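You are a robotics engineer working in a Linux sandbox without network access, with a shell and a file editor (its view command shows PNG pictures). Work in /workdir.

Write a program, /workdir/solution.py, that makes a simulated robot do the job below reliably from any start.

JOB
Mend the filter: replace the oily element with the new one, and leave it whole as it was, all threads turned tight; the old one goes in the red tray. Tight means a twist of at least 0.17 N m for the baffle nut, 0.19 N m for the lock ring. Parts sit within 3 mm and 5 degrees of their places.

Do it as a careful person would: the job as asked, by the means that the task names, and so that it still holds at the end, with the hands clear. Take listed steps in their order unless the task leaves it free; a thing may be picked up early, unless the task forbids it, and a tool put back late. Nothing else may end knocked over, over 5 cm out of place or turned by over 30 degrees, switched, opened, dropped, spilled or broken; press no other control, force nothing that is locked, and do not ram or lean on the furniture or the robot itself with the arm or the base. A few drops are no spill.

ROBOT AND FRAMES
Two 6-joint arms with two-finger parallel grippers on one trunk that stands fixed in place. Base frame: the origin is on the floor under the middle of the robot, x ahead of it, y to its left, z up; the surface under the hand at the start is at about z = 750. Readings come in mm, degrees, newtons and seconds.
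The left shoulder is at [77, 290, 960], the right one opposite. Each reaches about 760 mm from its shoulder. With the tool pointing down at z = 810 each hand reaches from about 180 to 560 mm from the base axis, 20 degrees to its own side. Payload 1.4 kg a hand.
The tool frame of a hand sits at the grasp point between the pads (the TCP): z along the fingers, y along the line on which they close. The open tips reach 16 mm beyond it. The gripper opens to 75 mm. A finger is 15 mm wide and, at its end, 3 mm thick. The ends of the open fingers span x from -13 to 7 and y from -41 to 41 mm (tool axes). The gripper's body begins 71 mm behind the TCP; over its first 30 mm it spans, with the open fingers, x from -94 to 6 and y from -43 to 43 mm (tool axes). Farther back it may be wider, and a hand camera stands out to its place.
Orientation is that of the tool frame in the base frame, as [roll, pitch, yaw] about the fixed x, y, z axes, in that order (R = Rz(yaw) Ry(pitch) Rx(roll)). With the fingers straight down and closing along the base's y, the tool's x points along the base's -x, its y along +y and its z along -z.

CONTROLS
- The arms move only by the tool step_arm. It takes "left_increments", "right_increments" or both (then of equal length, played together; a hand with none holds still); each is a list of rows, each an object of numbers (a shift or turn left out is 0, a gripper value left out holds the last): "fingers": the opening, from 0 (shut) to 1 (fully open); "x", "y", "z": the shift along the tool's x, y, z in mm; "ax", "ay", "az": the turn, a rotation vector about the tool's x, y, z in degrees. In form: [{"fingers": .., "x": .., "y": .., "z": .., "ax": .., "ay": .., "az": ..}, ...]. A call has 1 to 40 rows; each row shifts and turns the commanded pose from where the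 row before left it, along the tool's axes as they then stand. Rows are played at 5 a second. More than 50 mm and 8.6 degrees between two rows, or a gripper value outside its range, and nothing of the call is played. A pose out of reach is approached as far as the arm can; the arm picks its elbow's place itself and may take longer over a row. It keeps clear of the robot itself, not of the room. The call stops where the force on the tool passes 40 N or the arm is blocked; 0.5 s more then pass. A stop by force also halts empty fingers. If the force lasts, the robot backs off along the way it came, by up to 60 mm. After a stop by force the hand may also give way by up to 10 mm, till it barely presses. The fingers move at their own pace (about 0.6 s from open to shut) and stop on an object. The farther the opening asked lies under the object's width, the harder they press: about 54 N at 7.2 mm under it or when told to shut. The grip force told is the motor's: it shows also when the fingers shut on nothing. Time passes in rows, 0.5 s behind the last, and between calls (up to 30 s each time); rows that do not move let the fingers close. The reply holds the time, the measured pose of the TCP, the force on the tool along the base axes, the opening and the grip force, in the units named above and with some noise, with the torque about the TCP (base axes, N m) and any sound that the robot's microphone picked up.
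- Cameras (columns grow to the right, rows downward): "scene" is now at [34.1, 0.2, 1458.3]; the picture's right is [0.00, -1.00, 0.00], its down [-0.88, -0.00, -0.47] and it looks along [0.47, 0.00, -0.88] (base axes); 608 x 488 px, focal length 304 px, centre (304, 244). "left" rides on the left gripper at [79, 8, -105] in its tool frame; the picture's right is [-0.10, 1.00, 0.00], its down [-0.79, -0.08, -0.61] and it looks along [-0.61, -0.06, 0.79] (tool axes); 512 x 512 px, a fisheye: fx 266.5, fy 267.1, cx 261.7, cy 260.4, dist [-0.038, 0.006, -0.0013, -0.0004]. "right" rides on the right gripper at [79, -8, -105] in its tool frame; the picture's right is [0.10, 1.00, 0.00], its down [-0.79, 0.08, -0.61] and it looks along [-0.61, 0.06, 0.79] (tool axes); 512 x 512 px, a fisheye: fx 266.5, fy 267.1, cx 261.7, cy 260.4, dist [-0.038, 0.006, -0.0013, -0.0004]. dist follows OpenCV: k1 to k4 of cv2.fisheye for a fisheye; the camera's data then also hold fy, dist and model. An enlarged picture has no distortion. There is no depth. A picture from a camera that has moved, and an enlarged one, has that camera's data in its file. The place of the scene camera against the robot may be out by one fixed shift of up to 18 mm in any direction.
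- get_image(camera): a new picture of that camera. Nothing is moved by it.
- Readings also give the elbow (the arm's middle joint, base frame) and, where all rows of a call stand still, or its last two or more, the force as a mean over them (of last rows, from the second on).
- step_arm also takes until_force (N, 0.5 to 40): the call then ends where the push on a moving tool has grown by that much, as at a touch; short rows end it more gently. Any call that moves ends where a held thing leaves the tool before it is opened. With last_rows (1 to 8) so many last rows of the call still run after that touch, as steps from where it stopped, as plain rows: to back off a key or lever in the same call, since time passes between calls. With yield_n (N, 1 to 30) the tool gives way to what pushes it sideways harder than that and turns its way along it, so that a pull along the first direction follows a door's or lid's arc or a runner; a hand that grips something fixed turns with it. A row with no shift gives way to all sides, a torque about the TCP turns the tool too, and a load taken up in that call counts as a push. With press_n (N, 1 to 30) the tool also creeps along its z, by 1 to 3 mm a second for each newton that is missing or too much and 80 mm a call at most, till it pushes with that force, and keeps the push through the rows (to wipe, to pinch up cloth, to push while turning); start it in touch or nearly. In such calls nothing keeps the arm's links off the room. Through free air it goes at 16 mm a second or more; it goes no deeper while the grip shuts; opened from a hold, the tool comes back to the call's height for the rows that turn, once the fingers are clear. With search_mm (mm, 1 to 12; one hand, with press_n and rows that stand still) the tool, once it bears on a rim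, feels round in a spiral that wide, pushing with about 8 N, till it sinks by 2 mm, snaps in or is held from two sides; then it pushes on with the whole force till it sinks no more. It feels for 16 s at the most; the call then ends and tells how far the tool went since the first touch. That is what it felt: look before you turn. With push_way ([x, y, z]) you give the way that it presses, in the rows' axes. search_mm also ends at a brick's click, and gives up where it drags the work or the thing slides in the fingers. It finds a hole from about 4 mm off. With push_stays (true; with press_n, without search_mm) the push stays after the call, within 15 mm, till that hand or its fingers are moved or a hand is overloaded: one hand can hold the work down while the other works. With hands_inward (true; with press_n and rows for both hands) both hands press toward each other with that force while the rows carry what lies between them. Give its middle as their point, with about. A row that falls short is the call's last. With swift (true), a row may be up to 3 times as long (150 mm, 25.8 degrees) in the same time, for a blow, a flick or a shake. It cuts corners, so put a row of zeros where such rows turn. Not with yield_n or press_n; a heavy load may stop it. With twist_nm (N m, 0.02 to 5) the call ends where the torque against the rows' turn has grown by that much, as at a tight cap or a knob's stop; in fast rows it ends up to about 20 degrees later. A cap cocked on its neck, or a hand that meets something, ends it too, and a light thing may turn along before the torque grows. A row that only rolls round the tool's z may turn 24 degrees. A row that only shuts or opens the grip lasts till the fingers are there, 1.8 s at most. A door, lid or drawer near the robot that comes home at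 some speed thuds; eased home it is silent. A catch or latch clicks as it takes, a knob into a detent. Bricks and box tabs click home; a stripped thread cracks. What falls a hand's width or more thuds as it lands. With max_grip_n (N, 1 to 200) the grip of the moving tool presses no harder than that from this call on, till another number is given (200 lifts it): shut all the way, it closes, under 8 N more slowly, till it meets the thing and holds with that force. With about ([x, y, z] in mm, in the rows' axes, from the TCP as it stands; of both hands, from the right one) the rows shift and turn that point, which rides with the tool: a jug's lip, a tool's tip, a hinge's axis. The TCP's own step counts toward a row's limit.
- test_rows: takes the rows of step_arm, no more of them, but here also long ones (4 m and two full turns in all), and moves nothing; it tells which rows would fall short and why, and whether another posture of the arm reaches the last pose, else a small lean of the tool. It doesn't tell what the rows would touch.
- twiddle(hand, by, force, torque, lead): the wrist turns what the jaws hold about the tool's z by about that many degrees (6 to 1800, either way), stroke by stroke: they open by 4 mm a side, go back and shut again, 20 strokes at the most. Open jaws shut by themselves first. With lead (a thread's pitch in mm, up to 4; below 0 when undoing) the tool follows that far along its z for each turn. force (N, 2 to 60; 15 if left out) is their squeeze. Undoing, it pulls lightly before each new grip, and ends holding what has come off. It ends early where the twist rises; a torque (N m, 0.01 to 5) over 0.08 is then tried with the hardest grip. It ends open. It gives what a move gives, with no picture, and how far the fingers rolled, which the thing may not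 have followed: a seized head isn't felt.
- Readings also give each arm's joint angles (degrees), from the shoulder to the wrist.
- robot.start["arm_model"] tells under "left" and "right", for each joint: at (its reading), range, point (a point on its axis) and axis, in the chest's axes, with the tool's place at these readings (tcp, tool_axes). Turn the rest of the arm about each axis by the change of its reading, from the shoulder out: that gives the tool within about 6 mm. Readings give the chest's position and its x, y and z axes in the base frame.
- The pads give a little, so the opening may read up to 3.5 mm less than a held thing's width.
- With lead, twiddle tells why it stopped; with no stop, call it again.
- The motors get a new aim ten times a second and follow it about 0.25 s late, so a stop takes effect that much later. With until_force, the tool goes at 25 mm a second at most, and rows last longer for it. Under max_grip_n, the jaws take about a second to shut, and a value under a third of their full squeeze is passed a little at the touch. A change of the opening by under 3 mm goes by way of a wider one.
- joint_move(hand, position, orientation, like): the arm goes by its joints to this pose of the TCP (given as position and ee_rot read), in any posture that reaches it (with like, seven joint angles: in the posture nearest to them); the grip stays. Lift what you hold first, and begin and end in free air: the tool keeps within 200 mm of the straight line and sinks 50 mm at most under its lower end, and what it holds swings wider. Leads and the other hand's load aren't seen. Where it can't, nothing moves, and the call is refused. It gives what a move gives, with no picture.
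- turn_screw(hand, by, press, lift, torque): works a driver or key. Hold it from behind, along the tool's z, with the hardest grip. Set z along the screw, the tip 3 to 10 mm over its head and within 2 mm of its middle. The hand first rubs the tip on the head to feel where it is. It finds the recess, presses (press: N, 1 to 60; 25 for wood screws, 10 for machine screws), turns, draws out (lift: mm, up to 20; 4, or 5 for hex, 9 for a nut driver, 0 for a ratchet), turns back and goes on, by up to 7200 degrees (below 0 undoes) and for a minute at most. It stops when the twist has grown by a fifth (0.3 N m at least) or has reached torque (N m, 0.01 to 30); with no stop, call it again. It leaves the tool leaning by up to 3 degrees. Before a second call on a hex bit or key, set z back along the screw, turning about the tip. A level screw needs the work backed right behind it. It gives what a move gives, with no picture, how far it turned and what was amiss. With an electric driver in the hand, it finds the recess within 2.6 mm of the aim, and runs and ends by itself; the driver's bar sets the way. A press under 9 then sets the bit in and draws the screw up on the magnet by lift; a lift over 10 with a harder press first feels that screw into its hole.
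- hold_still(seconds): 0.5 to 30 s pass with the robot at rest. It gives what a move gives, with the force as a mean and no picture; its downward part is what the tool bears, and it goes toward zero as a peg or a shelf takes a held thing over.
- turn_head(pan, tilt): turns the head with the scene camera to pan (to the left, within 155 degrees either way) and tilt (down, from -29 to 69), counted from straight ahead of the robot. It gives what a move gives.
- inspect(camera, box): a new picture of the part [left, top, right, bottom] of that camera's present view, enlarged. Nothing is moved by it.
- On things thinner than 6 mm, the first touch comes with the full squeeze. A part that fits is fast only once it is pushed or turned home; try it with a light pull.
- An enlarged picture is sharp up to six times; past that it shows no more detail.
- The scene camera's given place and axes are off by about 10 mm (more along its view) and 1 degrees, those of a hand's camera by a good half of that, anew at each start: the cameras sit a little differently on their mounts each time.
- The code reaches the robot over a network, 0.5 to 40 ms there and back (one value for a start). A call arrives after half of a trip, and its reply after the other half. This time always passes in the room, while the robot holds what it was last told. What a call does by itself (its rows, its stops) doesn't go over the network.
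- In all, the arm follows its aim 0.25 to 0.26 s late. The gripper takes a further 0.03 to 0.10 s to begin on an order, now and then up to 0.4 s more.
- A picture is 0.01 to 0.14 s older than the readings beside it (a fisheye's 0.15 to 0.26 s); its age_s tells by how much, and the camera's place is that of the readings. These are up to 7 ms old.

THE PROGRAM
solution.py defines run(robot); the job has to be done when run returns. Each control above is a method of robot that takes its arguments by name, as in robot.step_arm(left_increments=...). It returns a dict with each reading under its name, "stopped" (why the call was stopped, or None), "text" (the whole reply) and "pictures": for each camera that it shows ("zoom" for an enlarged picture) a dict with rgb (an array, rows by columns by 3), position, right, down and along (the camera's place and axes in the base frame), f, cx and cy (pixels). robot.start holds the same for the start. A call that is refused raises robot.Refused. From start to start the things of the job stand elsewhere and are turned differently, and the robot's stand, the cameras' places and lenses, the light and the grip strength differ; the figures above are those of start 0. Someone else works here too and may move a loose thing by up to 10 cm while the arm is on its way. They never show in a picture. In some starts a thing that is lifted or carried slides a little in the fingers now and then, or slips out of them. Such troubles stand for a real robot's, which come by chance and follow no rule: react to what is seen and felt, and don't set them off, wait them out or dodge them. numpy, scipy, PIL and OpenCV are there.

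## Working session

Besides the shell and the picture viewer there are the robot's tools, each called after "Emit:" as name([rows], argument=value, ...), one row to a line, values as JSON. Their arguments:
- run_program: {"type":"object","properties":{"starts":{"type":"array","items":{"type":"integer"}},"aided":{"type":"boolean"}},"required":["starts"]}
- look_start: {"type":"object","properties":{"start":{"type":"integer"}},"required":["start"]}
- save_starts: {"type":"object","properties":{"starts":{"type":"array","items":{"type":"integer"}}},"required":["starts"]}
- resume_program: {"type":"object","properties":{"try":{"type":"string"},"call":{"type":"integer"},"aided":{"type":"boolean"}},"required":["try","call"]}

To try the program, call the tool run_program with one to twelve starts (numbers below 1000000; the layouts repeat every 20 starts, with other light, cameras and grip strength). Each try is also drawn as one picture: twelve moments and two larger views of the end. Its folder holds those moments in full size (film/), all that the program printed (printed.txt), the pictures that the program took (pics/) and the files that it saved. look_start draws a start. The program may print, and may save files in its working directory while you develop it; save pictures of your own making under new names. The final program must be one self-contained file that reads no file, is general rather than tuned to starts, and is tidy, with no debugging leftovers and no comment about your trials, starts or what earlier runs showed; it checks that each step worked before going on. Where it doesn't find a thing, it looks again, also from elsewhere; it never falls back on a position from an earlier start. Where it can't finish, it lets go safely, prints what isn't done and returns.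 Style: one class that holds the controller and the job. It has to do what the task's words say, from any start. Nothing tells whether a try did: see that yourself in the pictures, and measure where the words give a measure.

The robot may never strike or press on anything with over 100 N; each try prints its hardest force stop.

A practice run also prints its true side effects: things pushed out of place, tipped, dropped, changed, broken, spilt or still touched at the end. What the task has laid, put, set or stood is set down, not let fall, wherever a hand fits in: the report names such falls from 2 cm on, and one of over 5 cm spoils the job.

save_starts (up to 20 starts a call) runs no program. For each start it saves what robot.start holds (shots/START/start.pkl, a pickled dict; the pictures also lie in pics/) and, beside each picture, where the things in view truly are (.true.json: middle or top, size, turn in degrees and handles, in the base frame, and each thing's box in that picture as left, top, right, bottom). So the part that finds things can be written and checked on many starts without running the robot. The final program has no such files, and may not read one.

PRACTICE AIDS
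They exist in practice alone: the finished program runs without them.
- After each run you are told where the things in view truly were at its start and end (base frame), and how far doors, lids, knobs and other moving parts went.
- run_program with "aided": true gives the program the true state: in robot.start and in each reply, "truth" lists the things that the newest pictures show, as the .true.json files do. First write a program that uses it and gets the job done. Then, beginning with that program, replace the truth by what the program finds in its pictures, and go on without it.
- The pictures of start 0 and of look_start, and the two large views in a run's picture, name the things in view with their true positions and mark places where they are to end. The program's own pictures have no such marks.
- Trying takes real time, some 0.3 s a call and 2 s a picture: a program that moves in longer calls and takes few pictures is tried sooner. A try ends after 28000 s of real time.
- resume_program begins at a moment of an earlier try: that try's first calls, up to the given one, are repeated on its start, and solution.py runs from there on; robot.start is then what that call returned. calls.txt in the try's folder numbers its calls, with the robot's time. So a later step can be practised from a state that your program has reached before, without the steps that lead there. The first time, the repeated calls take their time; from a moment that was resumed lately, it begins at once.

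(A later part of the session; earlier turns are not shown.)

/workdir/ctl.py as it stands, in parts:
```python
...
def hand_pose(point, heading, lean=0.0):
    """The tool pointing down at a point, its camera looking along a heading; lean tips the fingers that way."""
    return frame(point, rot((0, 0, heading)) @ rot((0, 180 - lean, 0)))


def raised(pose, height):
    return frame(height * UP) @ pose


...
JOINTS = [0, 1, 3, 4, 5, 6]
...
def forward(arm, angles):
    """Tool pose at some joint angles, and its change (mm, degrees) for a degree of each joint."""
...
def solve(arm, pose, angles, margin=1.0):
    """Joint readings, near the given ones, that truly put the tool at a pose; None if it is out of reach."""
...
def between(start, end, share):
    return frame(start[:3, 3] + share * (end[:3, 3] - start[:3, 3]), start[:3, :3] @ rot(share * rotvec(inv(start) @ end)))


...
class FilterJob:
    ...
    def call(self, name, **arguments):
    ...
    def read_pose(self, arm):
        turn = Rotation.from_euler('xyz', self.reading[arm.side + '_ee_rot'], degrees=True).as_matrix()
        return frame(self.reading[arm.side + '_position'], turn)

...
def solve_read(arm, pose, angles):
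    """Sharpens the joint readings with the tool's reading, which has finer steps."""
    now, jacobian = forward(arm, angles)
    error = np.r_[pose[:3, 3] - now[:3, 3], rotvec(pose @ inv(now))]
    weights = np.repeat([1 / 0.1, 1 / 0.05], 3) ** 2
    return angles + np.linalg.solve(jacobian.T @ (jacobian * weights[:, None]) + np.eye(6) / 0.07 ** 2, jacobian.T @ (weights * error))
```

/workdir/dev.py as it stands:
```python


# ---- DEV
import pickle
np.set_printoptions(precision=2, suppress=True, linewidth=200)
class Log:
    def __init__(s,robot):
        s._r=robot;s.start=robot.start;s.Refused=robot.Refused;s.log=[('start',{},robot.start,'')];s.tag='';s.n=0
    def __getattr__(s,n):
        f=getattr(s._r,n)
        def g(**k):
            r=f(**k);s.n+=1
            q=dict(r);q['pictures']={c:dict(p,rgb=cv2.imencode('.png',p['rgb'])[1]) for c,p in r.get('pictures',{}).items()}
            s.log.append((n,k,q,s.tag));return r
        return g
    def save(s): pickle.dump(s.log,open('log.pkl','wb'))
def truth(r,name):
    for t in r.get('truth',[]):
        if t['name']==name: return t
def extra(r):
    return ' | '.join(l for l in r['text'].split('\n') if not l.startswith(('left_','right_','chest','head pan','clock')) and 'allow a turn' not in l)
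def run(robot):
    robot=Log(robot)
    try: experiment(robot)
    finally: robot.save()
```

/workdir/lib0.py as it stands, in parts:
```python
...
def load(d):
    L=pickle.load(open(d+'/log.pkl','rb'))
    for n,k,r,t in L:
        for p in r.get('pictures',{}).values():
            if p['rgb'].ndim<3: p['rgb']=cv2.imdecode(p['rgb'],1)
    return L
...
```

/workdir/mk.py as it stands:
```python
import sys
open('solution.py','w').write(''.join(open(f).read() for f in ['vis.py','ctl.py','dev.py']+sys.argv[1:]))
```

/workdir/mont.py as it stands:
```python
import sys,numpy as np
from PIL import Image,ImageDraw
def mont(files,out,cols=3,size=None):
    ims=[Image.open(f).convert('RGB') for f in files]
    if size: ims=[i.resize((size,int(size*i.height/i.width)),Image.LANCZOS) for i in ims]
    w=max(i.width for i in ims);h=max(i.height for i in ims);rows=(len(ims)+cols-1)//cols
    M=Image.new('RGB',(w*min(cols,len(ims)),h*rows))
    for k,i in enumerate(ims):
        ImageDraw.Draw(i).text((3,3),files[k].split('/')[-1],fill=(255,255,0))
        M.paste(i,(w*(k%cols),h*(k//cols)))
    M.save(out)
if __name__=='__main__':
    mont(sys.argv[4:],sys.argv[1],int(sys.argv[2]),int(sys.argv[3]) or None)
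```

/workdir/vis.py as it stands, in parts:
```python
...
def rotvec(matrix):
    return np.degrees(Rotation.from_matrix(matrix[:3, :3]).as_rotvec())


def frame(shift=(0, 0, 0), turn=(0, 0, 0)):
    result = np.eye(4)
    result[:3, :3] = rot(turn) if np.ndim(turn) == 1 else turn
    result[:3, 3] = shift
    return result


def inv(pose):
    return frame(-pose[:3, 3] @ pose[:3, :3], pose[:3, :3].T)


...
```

```bash
cd /workdir && ls runs/007_start0 runs/007_start0/pics runs/007_start0/film && cat runs/007_start0/printed.txt && cat runs/007_start0/calls.txt | cut -c1-200 | tail -40
```

```text
runs/007_start0:
calls.txt
film
film.png
log.pkl
pics
printed.txt
solution.py

runs/007_start0/film:
00_0s.png
01_6s.png
02_25s.png
03_30s.png
04_35s.png
05_43s.png
06_56s.png
07_61s.png
08_67s.png
09_115s.png
10_115s.png
11_116s.png

runs/007_start0/pics:
000_left.json
000_left.png
000_right.json
000_right.png
000_scene.json
000_scene.png
007_zoom.json
007_zoom.png
010_zoom.json
010_zoom.png
017_zoom.json
017_zoom.png
021_zoom.json
021_zoom.png
024_zoom.json
024_zoom.png
028_zoom.json
028_zoom.png
031_zoom.json
031_zoom.png
035_zoom.json
035_zoom.png
044_zoom.json
044_zoom.png
053_zoom.json
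053_zoom.png
056_zoom.json
056_zoom.png
059_scene.json
059_scene.png
060_left.json
060_left.png
062_zoom.json
062_zoom.png
mount [4.26 6.21 0.08] [-0.5   0.51 -0.25] 0.91
[-11.59  -3.35   1.07] [-2.45  1.69 -0.29] 0.9097775237409705
calib [ 0.13 -0.79 -0.79 -1.24  0.62  0.41 -9.76 -2.17 -8.57  0.01 -0.09 -0.01 -0.01 -0.01 -0.  ] [0. 0. 0. 0. 0. 0.]
[ 0.79 -0.21 -0.8 ] [-0.1   0.16 -0.11] 0.8990771854608429
calib [ -0.27   0.41  -0.86  -2.59   0.3    0.04 -15.33  -0.57   0.87   0.34  -0.18   0.02   0.03   0.03  -0.  ] [0.17 0.02 0.12 0.01 0.04 0.04]
[-1.34  0.6  -0.37] [0.02 0.15 0.04] 0.8693320564880282
calib [ -0.91   0.85  -1.71  -2.21   0.02  -0.63 -19.44  -3.33   0.58   0.56  -0.26   0.07   0.05  -0.02   0.02] [0.24 0.11 0.03 0.01 0.06 0.03]
[ 2.05  1.04 -0.04] [ 0.04 -0.12 -0.14] 0.8552435620765276
calib [ -0.55   0.93   0.31  -3.9    0.1   -0.17 -16.31  -2.22   6.94   0.33  -0.63   0.04   0.09   0.04   0.07] [0.4  0.25 0.13 0.02 0.07 0.08]
[-0.94 -0.29 -0.19] [-0.04  0.13  0.2 ] 0.8607005582354326
calib [ -0.57   0.57  -0.05  -3.54   0.19  -0.26 -16.92  -2.41   5.1    0.38  -0.3    0.04   0.01   0.07   0.03] [0.53 0.27 0.14 0.03 0.09 0.08]
[-1.39  1.77  0.03] [ 0.05 -0.06  0.51] 0.875151709117947
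calib [ -0.7    0.67  -0.32  -3.58   0.25  -0.39 -18.77  -2.79   6.     0.45  -0.11   0.05   0.03   0.09   0.08] [0.73 0.64 0.12 0.03 0.08 0.19]
[-0.41  0.57 -0.01] [ 0.14 -0.05  0.15] 0.8802037729598691
60 [ 0.55  0.08 -1.74] [ 0.02 -0.19  0.01] [ 1.3 -1.3  0.8]
40 [1.4  0.22 1.69] [ 0.03  0.48 -0.06] [ 0.1 -0.1  1. ]
20 [ 0.81 -1.25  3.34] [0.04 0.59 0.11] [ 2.2 -0.6  1.8]
8 [ 0.77 -1.04  4.07] [0.03 0.23 0.27] [ 0.4 -0.8  1.4]
0 [ 1.07 -0.43  3.16] [-0.02  0.15 -0.19] [-0.1  0.4  1.7]
[-0.45 -1.14 -0.98] [0.02 0.02 0.05] 0.80623421972573
45 59.4  [-1.7 -1.2  2. ]
48 115.1 fingers rolled: -107.0 | strokes: 6 | stopped: the arm has no room for the strokes [9.47 8.56 5.81] [  -4.59   -1.09 -115.37] 56.5 [4.  1.3 0.3]
  truth 50 [('filter head', [367.0, 62.0, 812.0], -71.0, 0), ('lock ring', [367.0, 62.0, 814.0], -8.0, 0), ('bowl guard', [367.0, 62.0, 838.0], -72.0, 0)]
13 30.1 s hold_still
14 30.1 s inspect
15 34.3 s step_arm
16 35.3 s hold_still
17 35.3 s inspect
18 38.8 s step_arm
19 39.9 s hold_still
20 39.9 s inspect
21 42.6 s step_arm
22 43.6 s hold_still
23 43.6 s inspect
24 46.5 s step_arm
25 47.6 s hold_still
26 47.6 s inspect
27 50.7 s step_arm
28 51.7 s hold_still
29 51.7 s inspect
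30 53.9 s step_arm
31 55.0 s step_arm
32 55.9 s step_arm
33 56.9 s step_arm
34 57.8 s step_arm
35 58.7 s step_arm
36 59.7 s hold_still
37 59.7 s inspect
38 61.2 s step_arm
39 62.5 s step_arm
40 63.8 s step_arm
41 65.0 s step_arm
42 65.9 s step_arm
43 66.9 s hold_still
44 66.9 s inspect
45 68.4 s step_arm
46 69.4 s hold_still
47 69.4 s inspect
48 115.1 s twiddle
49 115.1 s get_image
50 115.1 s get_image
51 116.2 s hold_still
52 116.2 s inspect
```

View /workdir/start0/pics/000_scene.png

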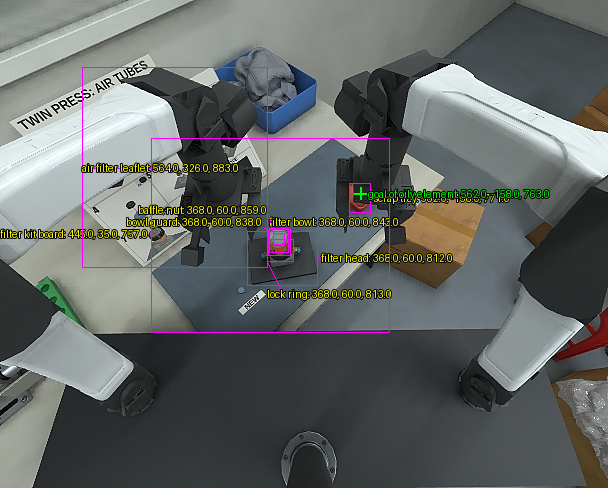

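```bash
cd /workdir && python3 mont.py v/a.png 3 500 runs/007_start0/pics/035_zoom.png runs/007_start0/pics/044_zoom.png runs/007_start0/pics/053_zoom.png runs/007_start0/pics/056_zoom.png runs/007_start0/pics/062_zoom.png runs/007_start0/film/10_115s.png; cat shots/0/pics/000_scene.true.json | head -80
```

```text
{"time_s": 0.0, "things": [{"name": "filter head", "centre": [368.0, 60.0, 812.0], "size": [160.0, 120.0, 107.0], "yaw": -80.0, "tilt": 0, "foot_top_z": [759.0, 866.0], "box": [247, 231, 317, 285]}, {"name": "new element", "centre": [479.0, 135.0, 772.0], "size": [28.0, 28.0, 26.0], "yaw": 27.0, "tilt": 0, "foot_top_z": [759.0, 785.0]}, {"name": "baffle", "centre": [368.0, 60.0, 849.0], "size": [34.0, 34.0, 8.0], "yaw": -80.0, "tilt": 0, "foot_top_z": [845.0, 853.0]}, {"name": "filter bowl", "centre": [368.0, 60.0, 843.0], "size": [47.0, 47.0, 60.0], "yaw": -80.0, "tilt": 0, "foot_top_z": [813.0, 873.0], "box": [269, 228, 288, 252]}, {"name": "bowl guard", "centre": [368.0, 60.0, 838.0], "size": [52.0, 52.0, 44.0], "yaw": -80.0, "tilt": 0, "foot_top_z": [816.0, 860.0], "box": [268, 229, 290, 255]}, {"name": "baffle nut", "centre": [368.0, 60.0, 859.0], "size": [25.0, 25.0, 12.0], "yaw": -80.0, "tilt": 0, "foot_top_z": [853.0, 865.0], "box": [273, 233, 284, 244]}, {"name": "lock ring", "centre": [368.0, 60.0, 813.0], "size": [60.0, 60.0, 20.0], "yaw": -80.0, "tilt": 0, "foot_top_z": [803.0, 823.0], "box": [267, 239, 293, 261]}, {"name": "red tray", "top": [562.0, -158.0, 763.0], "size": [94.0, 68.0], "yaw": -46.0}, {"name": "filter kit board", "centre": [445.0, 35.0, 757.0], "size": [660.0, 320.0, 14.0], "yaw": -46.0, "tilt": 0, "foot_top_z": [750.0, 764.0], "box": [151, 138, 389, 332]}, {"name": "scrap tray", "centre": [562.0, -158.0, 771.0], "size": [110.0,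 85.0, 25.0], "yaw": -46.0, "tilt": 0, "foot_top_z": [759.0, 784.0], "box": [349, 183, 370, 212]}, {"name": "air filter leaflet", "centre": [564.0, 326.0, 883.0], "size": [420.0, 193.0, 265.0], "yaw": -45.0, "tilt": 0, "foot_top_z": [750.0, 1015.0], "box": [82, 67, 267, 267]}]}
```

View /workdir/v/a.png

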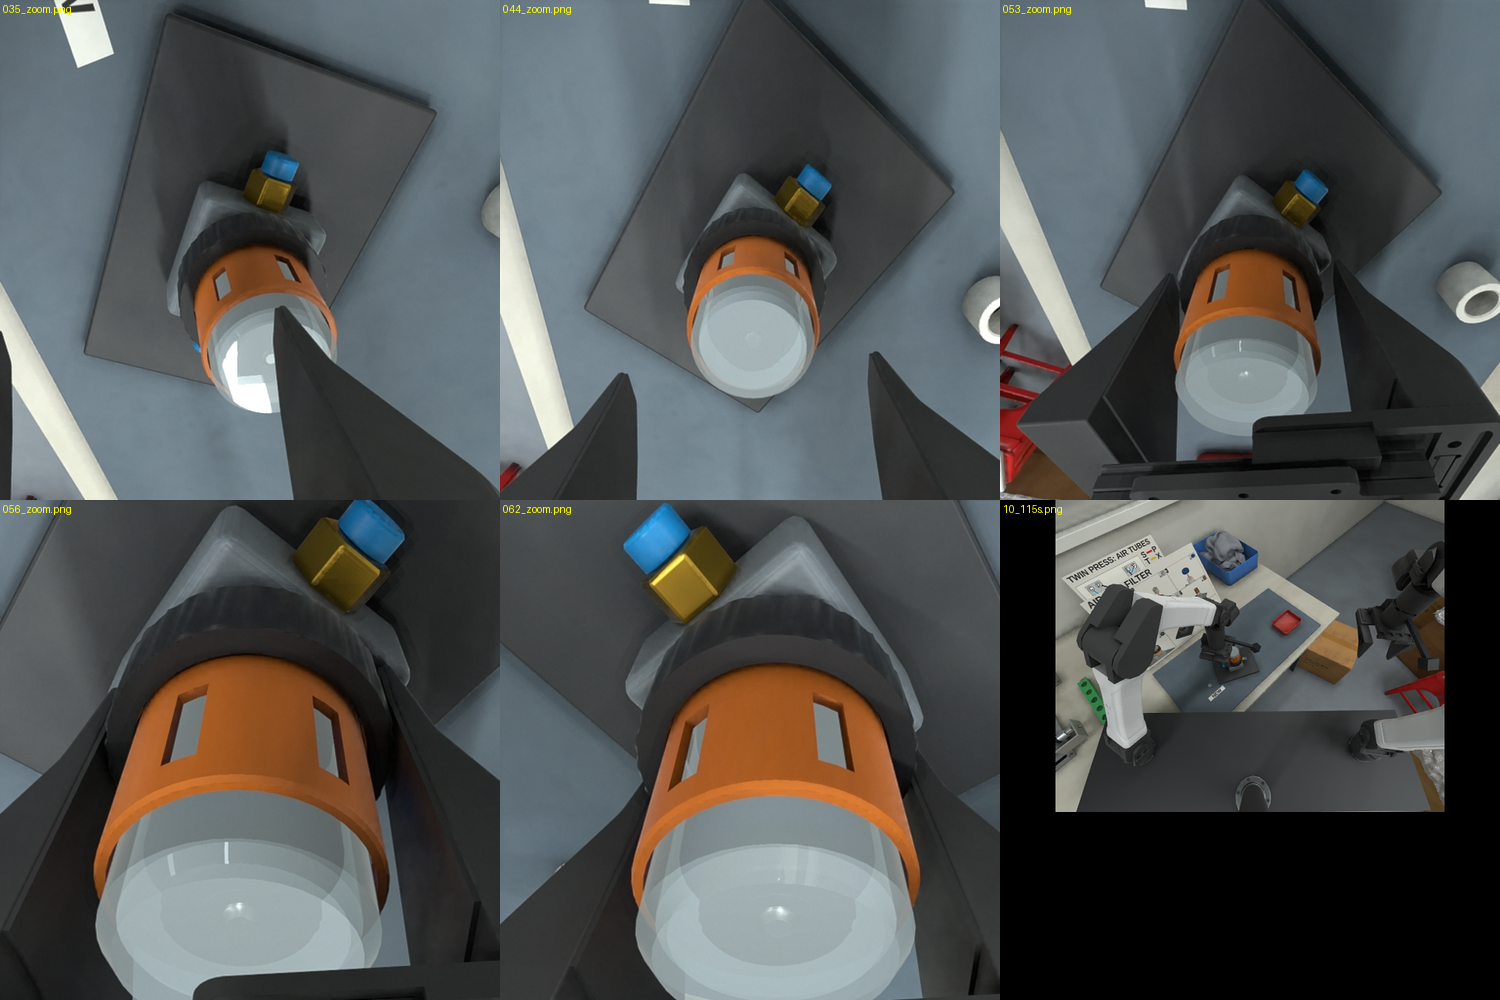

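```bash
cd /workdir && cat > an10.py <<'E'
exec(open('vis.py').read()+open('ctl.py').read())
import pickle,sys
np.set_printoptions(precision=2, suppress=True, linewidth=200)
L=pickle.load(open(sys.argv[1]+'/log.pkl','rb'))
class Rb: start=L[0][2]
J=FilterJob(Rb);A=J.arms['left']
cmd=J.read_pose(A);qc=A.angles.copy();A0=SimpleNamespace(**vars(A))
for i,(n,k,r,t) in enumerate(L[1:],1):
    if 'left_position' not in r: continue
    J.reading=r
    for row in k.get('left_increments',[]):
        cmd=cmd@frame([row.get(a,0) for a in 'xyz'],[row.get(a,0) for a in ('ax','ay','az')])
        qc=solve(A0,cmd,qc,-50)
    q=solve_read(A,J.read_pose(A),np.array(r['left_joint angles'])[JOINTS])
    print(i,n[:6],r['clock'],len(k.get('left_increments',[])),'q',q,'cmd-q',qc-q,'dp',cmd[:3,3]-J.read_pose(A)[:3,3],r['left_contact_force'])
E
python3 an10.py runs/007_start0
```

```text
1 step_a 2.6 0 q [29.24 11.82 89.25 78.81 90.43 29.36] cmd-q [ 0.06 -0.02 -0.05 -0.01 -0.03  0.04] dp [0.  0.1 0. ] [-0.2, -0.3, 0.0]
2 step_a 4.3 6 q [ 24.31  -2.46 114.04  68.38  90.12  54.44] cmd-q [-0.29 -0.38  0.44 -0.29 -0.26  0.44] dp [-0.27  0.33 -0.27] [1.1, -2.1, 0.7]
3 step_a 5.8 5 q [ 24.24   3.19 127.8   49.24  90.18  54.57] cmd-q [-0.17  0.64  0.29 -0.3  -0.43  0.44] dp [-1.47 -0.2  -3.22] [-0.3, -0.5, 1.3]
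4 step_a 7.1 1 q [ 24.27   3.32 127.92  49.2   90.16  54.82] cmd-q [-0.21  0.51  0.18 -0.26 -0.42  0.19] dp [-0.77 -0.2  -2.32] [-0.2, -0.5, 2.4]
5 hold_s 8.1 0 q [ 24.27   3.32 127.92  49.2   90.16  54.82] cmd-q [-0.21  0.51  0.18 -0.26 -0.42  0.19] dp [-0.77 -0.2  -2.32] [-1.1, 1.0, 2.0]
7 step_a 9.1 1 q [ 24.26   3.44 127.9   49.21  90.14  54.88] cmd-q [-0.19  0.39  0.19 -0.27 -0.39  0.13] dp [-0.67 -0.2  -1.92] [1.2, -0.5, 0.8]
8 hold_s 10.1 0 q [ 24.26   3.43 127.92  49.21  90.14  54.88] cmd-q [-0.2   0.4   0.18 -0.27 -0.39  0.13] dp [-0.57 -0.2  -1.92] [-0.6, -0.1, 1.9]
10 step_a 25.0 4 q [ 24.75  -1.54 117.64  63.42  90.03  54.26] cmd-q [ 0.13 -0.7  -0.52  0.41 -0.42 -0.23] dp [ 0.26 -1.99  5.13] [0.9, 1.1, -1.7]
11 step_a 25.9 1 q [ 24.82  -1.53 117.38  63.67  90.02  54.22] cmd-q [ 0.06 -0.71 -0.26  0.16 -0.41 -0.19] dp [ 0.16 -1.59  4.03] [-0.4, -0.7, -1.4]
12 step_a 29.1 13 q [37.99 37.38 68.53 73.81 89.7  -0.2 ] cmd-q [ 0.32  0.84 -0.87  0.41 -0.11 -0.18] dp [-0.3  -2.76 -1.93] [-5.7, 3.8, -2.3]
13 hold_s 30.1 0 q [38.   37.36 68.54 73.8  89.7  -0.2 ] cmd-q [ 0.31  0.86 -0.87  0.43 -0.1  -0.18] dp [-0.3  -2.66 -2.03] [-4.6, 3.8, -1.4]
15 step_a 34.3 13 q [30.76 34.57 76.67 72.38 89.19 62.58] cmd-q [-0.24 -1.07  0.61 -0.36 -0.18  0.41] dp [0.55 0.74 4.47] [1.7, -0.7, 0.3]
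16 hold_s 35.3 0 q [30.74 34.56 76.66 72.39 89.19 62.57] cmd-q [-0.22 -1.07  0.62 -0.37 -0.18  0.42] dp [0.45 0.64 4.37] [2.5, -1.5, 0.1]
18 step_a 38.8 10 q [33.63 25.72 80.31 76.99 89.3  15.44] cmd-q [ 0.17 -1.04  0.7  -0.07 -0.05 -0.59] dp [-2.67  0.95  3.18] [3.4, -0.9, 0.6]
19 hold_s 39.9 0 q [33.64 25.7  80.31 77.   89.3  15.44] cmd-q [ 0.16 -1.03  0.7  -0.08 -0.04 -0.6 ] dp [-2.57  0.95  3.08] [2.4, -1.7, -0.4]
21 step_a 42.6 9 q [ 42.11  25.17  88.71  54.33  85.44 -15.92] cmd-q [ 0.08  0.82  0.5  -0.56 -0.71 -0.52] dp [-2.13 -1.12 -7.37] [0.3, 0.0, 2.3]
22 hold_s 43.6 0 q [ 42.13  25.19  88.71  54.35  85.43 -15.98] cmd-q [ 0.07  0.8   0.5  -0.57 -0.7  -0.47] dp [-2.03 -1.12 -7.27] [0.8, 1.2, 2.4]
24 step_a 46.5 10 q [ 42.66  33.65  77.65  71.57  88.37 -66.38] cmd-q [ 0.21  0.69 -0.56  0.19  0.46 -0.25] dp [ 1.2  -1.09 -1.85] [-1.8, 0.9, -0.5]
25 hold_s 47.6 0 q [ 42.67  33.66  77.64  71.55  88.36 -66.37] cmd-q [ 0.2   0.67 -0.56  0.21  0.46 -0.25] dp [ 1.2  -0.99 -1.75] [-2.8, 1.9, -1.3]
27 step_a 50.7 10 q [ 42.98  31.04  82.22  70.24  89.52 -15.56] cmd-q [-0.31 -0.88  0.47 -0.24  0.28  0.35] dp [1.19 2.18 3.33] [3.8, -4.0, 0.9]
28 hold_s 51.7 0 q [ 42.97  31.03  82.23  70.24  89.52 -15.56] cmd-q [-0.3  -0.88  0.46 -0.24  0.27  0.35] dp [1.19 2.08 3.33] [3.5, -3.9, -0.5]
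30 step_a 53.9 5 q [36.56 40.7  65.6  76.35 89.59 -1.52] cmd-q [-0.33  0.53 -0.12 -0.11 -0.08  0.33] dp [ 1.42  1.08 -3.12] [-8.0, 4.9, -2.1]
31 step_a 55.0 3 q [36.52 40.91 67.01 75.   89.55 -1.48] cmd-q [-0.29  0.67  0.54 -0.27 -0.31  0.28] dp [-1.1   1.9  -6.36] [0.5, -1.0, 1.6]
32 step_a 55.9 2 q [36.39 41.11 67.3  74.8  89.3  -1.7 ] cmd-q [-0.16  0.59  0.3  -0.12 -0.29 -0.09] dp [-1.04  1.14 -4.9 ] [1.0, -1.8, 2.0]
33 step_a 56.9 2 q [36.9  41.12 66.84 74.99 89.18 -1.3 ] cmd-q [ 0.26 -0.62 -0.35  0.13 -0.16  0.11] dp [-0.13 -2.81  5.31] [-1.7, 1.9, -1.6]
34 step_a 57.8 2 q [36.92 41.02 67.11 75.09 89.17 -1.45] cmd-q [ 0.29 -0.6   0.48  0.03  0.08 -0.34] dp [-2.26 -0.2   2.23] [4.4, -3.4, 0.8]
35 step_a 58.7 2 q [37.11 41.07 66.67 75.03 89.4  -1.69] cmd-q [ 0.1  -0.65 -0.17 -0.34  0.   -0.18] dp [ 1.97 -2.17  4.52] [-1.1, 2.1, -1.2]
36 hold_s 59.7 0 q [37.11 41.07 66.67 75.03 89.4  -1.69] cmd-q [ 0.1  -0.65 -0.17 -0.34  0.   -0.18] dp [ 1.97 -2.17  4.52] [-2.3, 2.1, -2.1]
38 step_a 61.2 4 q [36.47 41.25 70.84 70.76 89.3  -1.62] cmd-q [-0.22  0.99  0.22 -0.27 -0.11  0.26] dp [-0.47  1.52 -7.3 ] [1.3, -1.3, 0.8]
39 step_a 62.5 4 q [36.8  42.91 73.52 67.1  89.31 -1.56] cmd-q [ 0.41  0.73  0.47 -0.52 -0.13  0.25] dp [-3.28 -1.67 -6.73] [0.1, -0.1, 1.0]
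40 step_a 63.8 4 q [37.09 44.57 75.72 63.35 89.3  -1.5 ] cmd-q [ 0.22  0.37  0.7  -0.69 -0.12  0.19] dp [-2.61 -0.54 -5.27] [2.2, -0.6, 1.8]
41 step_a 65.0 3 q [36.75 45.18 77.6  60.5  89.3  -1.66] cmd-q [-0.34  0.68  0.31 -0.18 -0.12 -0.22] dp [-0.83  3.29 -5.45] [0.4, -0.8, 1.4]
42 step_a 65.9 2 q [36.59 45.63 78.48 59.08 89.35 -1.3 ] cmd-q [-0.39  0.88  0.16 -0.11 -0.17  0.03] dp [-0.94  3.31 -6.26] [-0.1, 0.4, 1.7]
43 hold_s 66.9 0 q [36.6  45.64 78.5  59.07 89.35 -1.29] cmd-q [-0.4   0.88  0.15 -0.1  -0.17  0.03] dp [-0.84  3.31 -6.16] [0.1, -1.2, 2.1]
45 step_a 68.4 1 q [36.53 46.07 78.51 59.05 89.06 -1.24] cmd-q [-0.33  0.45  0.13 -0.08  0.13 -0.02] dp [ 0.26  3.01 -3.36] [-1.7, -1.2, 2.0]
46 hold_s 69.4 0 q [36.5  46.06 78.52 59.06 89.   -1.26] cmd-q [-0.29  0.46  0.12 -0.08  0.19 -0.  ] dp [ 0.26  2.91 -3.36] [0.0, -0.7, 1.7]
48 twiddl 115.1 0 q [ 30.29  34.04  98.93  52.46  92.5  107.68] cmd-q [   5.91   12.48  -20.29    6.52   -3.32 -108.94] dp [ 0.76 -7.89 -0.36] [4.0, 1.3, 0.3]
51 hold_s 116.2 0 q [ 30.29  34.01  98.99  52.39  92.5  107.68] cmd-q [   5.92   12.51  -20.35    6.58   -3.32 -108.94] dp [ 0.76 -7.89 -0.36] [4.9, 1.6, 1.6]
```

```bash
cd /workdir && cat > an11.py <<'E'
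exec(open('vis.py').read()+open('ctl.py').read())
import pickle,sys
np.set_printoptions(precision=2, suppress=True, linewidth=200)
L=pickle.load(open(sys.argv[1]+'/log.pkl','rb'))
class Rb: start=L[0][2]
J=FilterJob(Rb);A=J.arms['left']
cmd=J.read_pose(A);qc=A.angles.copy();A0=SimpleNamespace(**vars(A))
D=[]
for i,(n,k,r,t) in enumerate(L[1:44],1):
    if 'left_position' not in r: continue
    J.reading=r
    for row in k.get('left_increments',[]):
        cmd=cmd@frame([row.get(a,0) for a in 'xyz'],[row.get(a,0) for a in ('ax','ay','az')])
        qc=solve(A0,cmd,qc,-50)
    q=solve_read(A,J.read_pose(A),np.array(r['left_joint angles'])[JOINTS])
    jac=forward(A,q)[1];tau=np.degrees(jac[:3].T@np.array(r['left_contact_force']))/1000+jac[3:].T@np.array(r['left_wrist_torque'])
    print(i,n[:6],qc-q,tau,r['left_wrist_torque']);D.append(np.r_[qc-q,tau])
D=np.array(D)
for j in range(6):
    p=np.polyfit(np.radians(D[:,j]),D[:,6+j],1);print(j,p,np.std(np.polyval(p,np.radians(D[:,j]))-D[:,6+j]))
print(L[43][2]['text']);print(L[42][2]['text'])
E
python3 an11.py runs/007_start0
```

```text
1 step_a [ 0.06 -0.02 -0.05 -0.01 -0.03  0.04] [ 0.06 -0.01 -0.   -0.   -0.05  0.05] [0.0, -0.01, 0.04]
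2 step_a [-0.29 -0.38  0.44 -0.29 -0.26  0.44] [ 0.31 -0.17 -0.67 -0.43 -0.21  0.06] [0.05, -0.02, -0.04]
3 step_a [-0.17  0.64  0.29 -0.3  -0.43  0.44] [ 0.13 -0.22 -0.18  0.1  -0.11  0.02] [0.05, 0.03, 0.01]
4 step_a [-0.21  0.51  0.18 -0.26 -0.42  0.19] [ 0.15 -0.47 -0.44  0.1  -0.19 -0.02] [0.0, 0.04, -0.03]
5 hold_s [-0.21  0.51  0.18 -0.26 -0.42  0.19] [-0.01 -0.26  0.14  0.43  0.   -0.11] [0.01, 0.03, -0.05]
7 step_a [-0.19  0.39  0.19 -0.27 -0.39  0.13] [-0.01 -0.24 -0.57 -0.24  0.03  0.01] [0.07, 0.02, -0.04]
8 hold_s [-0.2   0.4   0.18 -0.27 -0.39  0.13] [ 0.14 -0.32 -0.16  0.21 -0.12 -0.05] [0.02, 0.03, -0.04]
10 step_a [ 0.13 -0.7  -0.52  0.41 -0.42 -0.23] [-0.35  0.3   0.22 -0.18  0.29 -0.01] [-0.02, -0.05, 0.01]
11 step_a [ 0.06 -0.71 -0.26  0.16 -0.41 -0.19] [ 0.15  0.24  0.27 -0.08 -0.02  0.06] [0.03, -0.08, 0.04]
12 step_a [ 0.32  0.84 -0.87  0.41 -0.11 -0.18] [ 0.21  1.11  2.17  1.53 -0.02  0.02] [0.04, -0.05, 0.0]
13 hold_s [ 0.31  0.86 -0.87  0.43 -0.1  -0.18] [-0.09  0.72  1.74  1.34  0.06  0.02] [0.0, -0.05, 0.03]
15 step_a [-0.24 -1.07  0.61 -0.36 -0.18  0.41] [-0.16 -0.19 -0.54 -0.4   0.04  0.05] [0.02, 0.01, -0.02]
16 hold_s [-0.22 -1.07  0.62 -0.37 -0.18  0.42] [-0.06 -0.18 -0.8  -0.67  0.02  0.06] [0.03, 0.0, -0.06]
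18 step_a [ 0.17 -1.04  0.7  -0.07 -0.05 -0.59] [-0.45 -0.26 -0.98 -0.8   0.15  0.02] [-0.04, -0.02, 0.03]
19 hold_s [ 0.16 -1.03  0.7  -0.08 -0.04 -0.6 ] [-0.04  0.06 -0.69 -0.76 -0.03  0.07] [-0.04, -0.02, 0.03]
21 step_a [ 0.08  0.82  0.5  -0.56 -0.71 -0.52] [-0.11 -0.83 -0.62 -0.04  0.09  0.01] [0.06, -0.01, 0.03]
22 hold_s [ 0.07  0.8   0.5  -0.57 -0.7  -0.47] [-0.58 -0.8  -0.48  0.1   0.26 -0.02] [0.06, 0.04, 0.03]
24 step_a [ 0.21  0.69 -0.56  0.19  0.46 -0.25] [ 0.14  0.25  0.6   0.42 -0.14  0.09] [-0.04, -0.01, 0.01]
25 hold_s [ 0.2   0.67 -0.56  0.21  0.46 -0.25] [ 0.01  0.62  1.17  0.73 -0.18  0.2 ] [-0.05, 0.0, 0.06]
27 step_a [-0.31 -0.88  0.47 -0.24  0.28  0.35] [ 0.22 -0.55 -1.67 -1.22 -0.05 -0.1 ] [0.02, 0.03, -0.05]
28 hold_s [-0.3  -0.88  0.46 -0.24  0.27  0.35] [ 0.27 -0.07 -1.32 -1.23 -0.12 -0.09] [-0.01, 0.06, -0.05]
30 step_a [-0.33  0.53 -0.12 -0.11 -0.08  0.33] [ 0.38  1.18  2.69  2.06 -0.17 -0.02] [-0.06, -0.02, -0.06]
31 step_a [-0.29  0.67  0.54 -0.27 -0.31  0.28] [ 0.2  -0.6  -0.52 -0.1  -0.04  0.02] [0.06, 0.01, 0.0]
32 step_a [-0.16  0.59  0.3  -0.12 -0.29 -0.09] [ 0.32 -0.82 -0.84 -0.3  -0.1   0.05] [0.05, 0.0, 0.01]
33 step_a [ 0.26 -0.62 -0.35  0.13 -0.16  0.11] [-0.17  0.73  0.95  0.5   0.03 -0.04] [-0.05, 0.03, -0.02]
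34 step_a [ 0.29 -0.6   0.48  0.03  0.08 -0.34] [-0.02 -0.66 -1.62 -1.32  0.03  0.04] [0.01, -0.06, 0.04]
35 step_a [ 0.1  -0.65 -0.17 -0.34  0.   -0.18] [-0.44  0.59  0.8   0.47  0.11  0.01] [-0.03, 0.05, 0.05]
36 hold_s [ 0.1  -0.65 -0.17 -0.34  0.   -0.18] [-0.1   0.97  1.22  0.64  0.01 -0.02] [-0.02, 0.04, -0.01]
38 step_a [-0.22  0.99  0.22 -0.27 -0.11  0.26] [ 0.09 -0.39 -0.61 -0.35  0.01  0.02] [0.07, 0.0, 0.01]
39 step_a [ 0.41  0.73  0.47 -0.52 -0.13  0.25] [-0.01 -0.31 -0.16  0.1   0.    0.02] [0.05, 0.05, 0.02]
40 step_a [ 0.22  0.37  0.7  -0.69 -0.12  0.19] [-0.28 -0.85 -0.92 -0.33  0.14 -0.09] [0.04, 0.05, -0.05]
41 step_a [-0.34  0.68  0.31 -0.18 -0.12 -0.22] [ 0.14 -0.54 -0.43 -0.03 -0.06  0.04] [0.05, 0.06, 0.02]
42 step_a [-0.39  0.88  0.16 -0.11 -0.17  0.03] [-0.09 -0.52 -0.14  0.24  0.04 -0.02] [0.04, 0.05, -0.01]
43 hold_s [-0.4   0.88  0.15 -0.1  -0.17  0.03] [ 0.35 -0.85 -0.6  -0.03 -0.2   0.04] [-0.02, 0.06, 0.0]
0 [-26.89  -0.01] 0.2033131949123166
1 [-8.27 -0.08] 0.5656002012346735
2 [-104.72    0.17] 0.5854871596438964
3 [49.2   0.14] 0.6764328721706785
4 [-8.56 -0.04] 0.11297023096221191
5 [-3.32  0.01] 0.05676147727467946
clock: 66.9
left_position: [370.7, 67.8, 819.5]
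left_ee_rot: [-179.3, -3.2, 142.1]
left_contact_force: [0.1, -1.2, 2.1]
left_mean force: [-0.58, -0.49, 2.0]
left_wrist_torque: [-0.02, 0.06, 0.0]
left_finger_gap: 74.1
left_gripper_force: 0.1
left_joint angles: [36.6, 45.6, 0.0, 78.5, 59.1, 89.3, -1.3]
left_elbow: [227.8, 177.6, 1144.5]
right_position: [278.1, -331.6, 999.6]
right_ee_rot: [-179.5, -0.3, 179.7]
right_contact_force: [1.3, 0.4, 1.1]
right_mean force: [1.02, 0.4, 0.2]
right_wrist_torque: [-0.06, -0.04, -0.07]
right_finger_gap: 75.3
right_gripper_force: 0.0
right_joint angles: [-6.6, -1.5, 0.0, 101.6, 80.1, 90.5, -6.3]
right_elbow: [73.7, -302.8, 1222.3]
chest position: [-0.1, -0.2, 960.2]
chest axes: [[1.0, 0.0, 0.0], [0.0, 1.0, 0.0], [0.0, 0.0, 1.0]]
head pan, tilt: [0.1, 61.8]
clock: 65.9
left_position: [370.8, 67.8, 819.6]
left_ee_rot: [-179.3, -3.2, 142.1]
left_contact_force: [-0.1, 0.4, 1.7]
left_wrist_torque: [0.04, 0.05, -0.01]
left_finger_gap: 74.1
left_gripper_force: 0.1
left_joint angles: [36.6, 45.6, 0.0, 78.5, 59.1, 89.3, -1.3]
left_elbow: [227.8, 177.6, 1144.5]
right_position: [278.1, -331.6, 999.6]
right_ee_rot: [-179.5, -0.3, 179.7]
right_contact_force: [1.1, -0.2, 0.2]
right_wrist_torque: [-0.03, -0.03, -0.02]
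right_finger_gap: 75.3
right_gripper_force: 0.0
right_joint angles: [-6.6, -1.5, 0.0, 101.6, 80.1, 90.5, -6.3]
right_elbow: [73.7, -302.8, 1222.3]
left joints allow a turn about the tool's z of: [120.0, -120.0]
chest position: [-0.1, -0.2, 960.2]
chest axes: [[1.0, 0.0, 0.0], [0.0, 1.0, 0.0], [0.0, 0.0, 1.0]]
head pan, tilt: [0.1, 61.8]
```

```bash
cd /workdir && cat > e2.py <<'E'
def experiment(robot):
    J=FilterJob(robot);A=J.arms['left'];S=SimpleNamespace(cmd=J.read_pose(A),qc=A.angles.copy())
    def rows(poses,label,**k):
        out=[]
        for p in poses:
            st=inv(S.cmd)@p;S.cmd=p;S.qc=solve(A,p,S.qc,-50)
            out.append(dict(zip(('x','y','z','ax','ay','az'),map(float,np.r_[st[:3,3],rotvec(st)]))))
        r=J.call('step_arm',left_increments=out,**k)
        print(label,r['clock'],'cmd-q',S.qc-A.angles,'err',J.read_pose(A)[:3,3]-S.cmd[:3,3],r['left_contact_force'],r['left_wrist_torque'])
    def line(p,n): return [between(S.cmd,p,(i+1)/n) for i in range(n)]
    P=hand_pose((370,60,960),-37)
    rows(line(P,8),'go')
    for i in range(3): rows([S.cmd],'zero')
    rows([S.cmd]*10,'zero10');rows([S.cmd]*10,'zero10')
    for i in range(8): rows([raised(S.cmd,-1.5)],'down1.5')
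    rows(line(raised(S.cmd,-12),8),'down12 slow')
    for i in range(8): rows([raised(S.cmd,1.5)],'up1.5')
    def degauss(amps,hold,scale):
        q0=S.qc.copy();P0=S.cmd;out=[]
        for i,a in enumerate(amps): out+=[forward(A,q0+a*(-1)**i*scale)[0]]*hold
        rows(out+[P0],'degauss%d'%hold)
    scale=np.array([.3,.7,.6,-.35,.35,.35])
    for hold in (1,2):
        for d in ((0,0,20),(0,0,-20),(20,20,0),(-20,-20,0)):
            rows(line(frame(d)@S.cmd,2),'  move');degauss([2,1.8,1.6,1.45,1.3,1.2,1.1,1,.9,.8,.6],hold,scale)
E
python3 mk.py e2.py
```

```text
(no output)
```

Emit:
run_program(starts=[0], aided=true)

```text
start 0: the program ran to its end; ended at 63 s after 39 calls; force stops 0; side effects: none; picture: runs/008_start0/film.png
truly, at the start (base frame, mm): filter head middle [368.0, 60.0, 812.0], turned -80.0 degrees; new element middle [479.0, 135.0, 772.0], turned 27.0 degrees; baffle middle [368.0, 60.0, 849.0], turned -80.0 degrees; filter bowl middle [368.0, 60.0, 843.0], turned -80.0 degrees; bowl guard middle [368.0, 60.0, 838.0], turned -80.0 degrees; baffle nut middle [368.0, 60.0, 859.0], turned -80.0 degrees; lock ring middle [368.0, 60.0, 813.0], turned -80.0 degrees; red tray top [562.0, -158.0, 763.0], turned -46.0 degrees; filter kit board middle [445.0, 35.0, 757.0], turned -46.0 degrees; scrap tray middle [562.0, -158.0, 771.0], turned -46.0 degrees; air filter leaflet middle [564.0, 326.0, 883.0], turned -45.0 degrees
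truly, at the end (base frame, mm): filter head middle [368.0, 60.0, 812.0], turned -80.0 degrees; new element middle [479.0, 135.0, 772.0], turned 27.0 degrees; baffle middle [368.0, 60.0, 849.0], turned -80.0 degrees; filter bowl middle [368.0, 60.0, 843.0], turned -80.0 degrees; bowl guard middle [368.0, 60.0, 838.0], turned -80.0 degrees; baffle nut middle [368.0, 60.0, 859.0], turned -80.0 degrees; lock ring middle [368.0, 60.0, 813.0], turned -80.0 degrees; red tray top [562.0, -158.0, 763.0], turned -46.0 degrees; filter kit board middle [445.0, 35.0, 757.0], turned -46.0 degrees; scrap tray middle [562.0, -158.0, 771.0], turned -46.0 degrees; air filter leaflet middle [564.0, 326.0, 883.0], turned -45.0 degrees
 -0.44  0.33 -0.31 -0.09] err [ 0.8  1.7 -2. ] [-2.7, 3.1, -1.0] [0.03, -0.03, 0.03]
up1.5 20.1 cmd-q [ 0.14  0.03 -0.56  0.28 -0.31 -0.09] err [ 0.2  2.1 -2.1] [-2.7, 2.5, -2.4] [0.02, -0.07, 0.0]
up1.5 20.8 cmd-q [ 0.1  -0.   -0.2   0.19 -0.3  -0.12] err [ 0.9  1.2 -0.9] [-4.1, 3.8, -2.4] [-0.02, -0.07, 0.01]
up1.5 21.5 cmd-q [ 0.1   0.06 -0.47  0.38 -0.3  -0.12] err [ 0.7  1.3 -1.6] [0.9, 0.0, -0.6] [-0.03, -0.07, -0.01]
up1.5 22.2 cmd-q [ 0.11  0.08 -0.4   0.3  -0.3  -0.11] err [ 0.7  1.4 -1.2] [-0.3, -0.2, -0.8] [0.02, -0.05, 0.01]
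up1.5 22.9 cmd-q [ 0.1   0.04 -0.5   0.33 -0.31 -0.12] err [ 0.5  1.5 -1.8] [-2.8, 2.8, -2.3] [0.0, -0.07, -0.02]
  move 23.8 cmd-q [ 0.12  0.55 -0.58  0.45 -0.23 -0.07] err [0.7 1.3 1.1] [-5.2, 4.3, -3.6] [0.01, -0.04, 0.0]
degauss1 26.8 cmd-q [-0.   -0.19 -0.2   0.17 -0.1  -0.19] err [ 0.1  0.1 -2.1] [5.9, -4.4, 2.5] [0.02, 0.05, -0.03]
  move 27.7 cmd-q [-0.02 -0.43 -0.24  0.01 -0.1  -0.23] err [-0.8  0.6 -3.7] [1.8, -1.3, 0.6] [0.06, 0.0, 0.01]
degauss1 30.6 cmd-q [ 0.04 -0.06 -0.09 -0.17 -0.1   0.04] err [-0.5  1.1 -0.6] [-3.9, 3.1, -0.8] [-0.02, 0.0, -0.02]
  move 31.5 cmd-q [-0.27  0.45  0.09 -0.18 -0.16 -0.48] err [-1.3 -1.2  3.4] [-5.0, 2.0, -1.7] [0.01, -0.02, 0.07]
degauss1 34.5 cmd-q [-0.04 -0.01 -0.27 -0.12 -0.11  0.04] err [-1.2  0.9 -0.9] [-3.2, 1.5, -1.3] [-0.02, -0.03, -0.01]
  move 35.6 cmd-q [ 0.3  -0.81  0.4  -0.31 -0.01  0.39] err [ 1.5  1.9 -3.6] [9.2, -5.2, 3.5] [0.04, 0.06, 0.02]
degauss1 38.5 cmd-q [-0.02 -0.37 -0.02 -0.05 -0.   -0.03] err [-0.4  0.1 -2.5] [5.5, -3.0, 1.0] [0.03, 0.05, 0.0]
  move 39.4 cmd-q [ 0.05  0.22 -1.68  0.92  0.   -0.05] err [-1.4  1.5 -5.3] [-1.5, 1.7, -2.1] [-0.04, -0.04, 0.04]
degauss2 44.6 cmd-q [-0.01 -0.12  0.16 -0.28 -0.11 -0.12] err [-0.4  0.5  0. ] [-1.3, 0.7, -1.6] [-0.03, 0.02, 0.02]
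  move 45.6 cmd-q [ 0.06 -0.56  0.2  -0.27 -0.1  -0.14] err [ 0.   0.8 -2.7] [7.7, -6.4, 2.1] [0.04, 0.05, 0.0]
degauss2 50.7 cmd-q [ 0.03 -0.19 -0.15  0.03 -0.1   0.  ] err [-0.1  0.7 -1.8] [-2.3, 2.0, -2.2] [-0.04, -0.04, 0.01]
  move 51.6 cmd-q [-0.38  0.52  0.04 -0.05 -0.09 -0.49] err [-1.5 -2.3  3.6] [-5.4, 3.5, -2.1] [-0.06, -0.04, 0.0]
degauss2 56.8 cmd-q [-0.03  0.11 -0.16  0.02  0.08 -0.05] err [-0.7 -0.1  0.1] [3.0, -1.6, 2.1] [0.02, 0.03, -0.02]
  move 57.7 cmd-q [ 0.07 -0.82 -0.02 -0.1   0.03  0.06] err [-0.3  0.8 -5.3] [6.7, -4.5, 2.3] [0.01, 0.06, -0.06]
degauss2 62.9 cmd-q [ 0.03 -0.12  0.03  0.   -0.1   0.03] err [ 0.4  0.3 -0.7] [-2.2, 1.2, -0.8] [-0.01, -0.01, 0.01]
```

```bash
cd /workdir && head -20 runs/008_start0/printed.txt
```

```text
go 2.2 cmd-q [ 0.35  0.37  0.13 -0.32 -0.3  -0.55] err [1.  2.8 3.1] [-6.9, 5.6, -3.7] [-0.01, -0.07, 0.05]
zero 2.9 cmd-q [ 0.26  0.43  0.12 -0.26 -0.31 -0.24] err [1.  2.4 3.4] [1.3, 0.1, 0.2] [0.04, -0.02, 0.05]
zero 3.6 cmd-q [ 0.25  0.4   0.15 -0.28 -0.3  -0.25] err [0.9 2.3 3.3] [-1.9, 2.9, -0.3] [0.06, -0.01, 0.03]
zero 4.3 cmd-q [ 0.25  0.4   0.15 -0.28 -0.3  -0.25] err [0.9 2.3 3.3] [-3.1, 1.7, -1.3] [0.03, 0.0, 0.06]
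zero10 6.8 cmd-q [ 0.23  0.41  0.16 -0.29 -0.3  -0.27] err [0.8 2.2 3.4] [-2.9, 2.4, -1.3] [0.04, -0.04, 0.02]
zero10 9.3 cmd-q [ 0.22  0.39  0.16 -0.28 -0.3  -0.27] err [0.8 2.1 3.3] [-2.7, 3.2, -1.4] [0.01, -0.01, 0.04]
down1.5 10.1 cmd-q [ 0.25  0.22  0.58 -0.66 -0.3  -0.15] err [0.9 2.4 4. ] [-4.4, 2.6, -1.0] [0.03, -0.02, 0.08]
down1.5 10.8 cmd-q [ 0.24  0.19  0.98 -0.72 -0.3  -0.16] err [1.8 1.6 5.3] [4.0, -3.4, 3.4] [0.08, 0.02, 0.03]
down1.5 11.5 cmd-q [ 0.21  0.24  0.21 -0.26 -0.3  -0.18] err [1.1 1.9 2.5] [3.2, -1.1, 3.0] [0.04, 0.03, 0.01]
down1.5 12.2 cmd-q [ 0.19  0.16  0.4  -0.37 -0.3  -0.19] err [1.2 1.7 2.8] [1.6, -0.6, 1.7] [0.06, 0.03, 0.02]
down1.5 12.9 cmd-q [ 0.17  0.1   0.43 -0.38 -0.31 -0.13] err [1.2 1.6 2.5] [-0.7, 1.7, 0.5] [0.09, 0.06, -0.02]
down1.5 13.6 cmd-q [ 0.23  0.13  0.28 -0.29 -0.31 -0.09] err [1.4 2.  2.1] [3.3, -1.3, 1.3] [0.05, 0.02, -0.01]
down1.5 14.4 cmd-q [ 0.2   0.07  0.71 -0.52 -0.31 -0.11] err [1.7 1.5 3.4] [0.9, -1.5, 1.7] [0.02, 0.02, 0.0]
down1.5 15.1 cmd-q [ 0.19  0.1   0.11 -0.22 -0.31 -0.12] err [0.9 2.  1.2] [2.0, -2.6, 1.5] [0.05, 0.02, -0.02]
down12 slow 17.2 cmd-q [ 0.14  0.    0.35 -0.3  -0.3  -0.16] err [1.1 1.3 1.5] [3.5, -1.3, 1.0] [0.04, 0.01, 0.02]
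up1.5 17.9 cmd-q [ 0.16 -0.03  0.03 -0.01 -0.3  -0.15] err [ 1.2  1.4 -0.1] [-1.4, 1.4, -1.8] [0.0, 0.0, 0.02]
up1.5 18.6 cmd-q [ 0.16 -0.   -0.33  0.34 -0.3  -0.15] err [ 1.2  1.4 -1.5] [-1.3, 1.1, -0.4] [0.04, -0.06, 0.01]
up1.5 19.3 cmd-q [ 0.14 -0.02 -0.44  0.33 -0.31 -0.09] err [ 0.8  1.7 -2. ] [-2.7, 3.1, -1.0] [0.03, -0.03, 0.03]
up1.5 20.1 cmd-q [ 0.14  0.03 -0.56  0.28 -0.31 -0.09] err [ 0.2  2.1 -2.1] [-2.7, 2.5, -2.4] [0.02, -0.07, 0.0]
up1.5 20.8 cmd-q [ 0.1  -0.   -0.2   0.19 -0.3  -0.12] err [ 0.9  1.2 -0.9] [-4.1, 3.8, -2.4] [-0.02, -0.07, 0.01]
```

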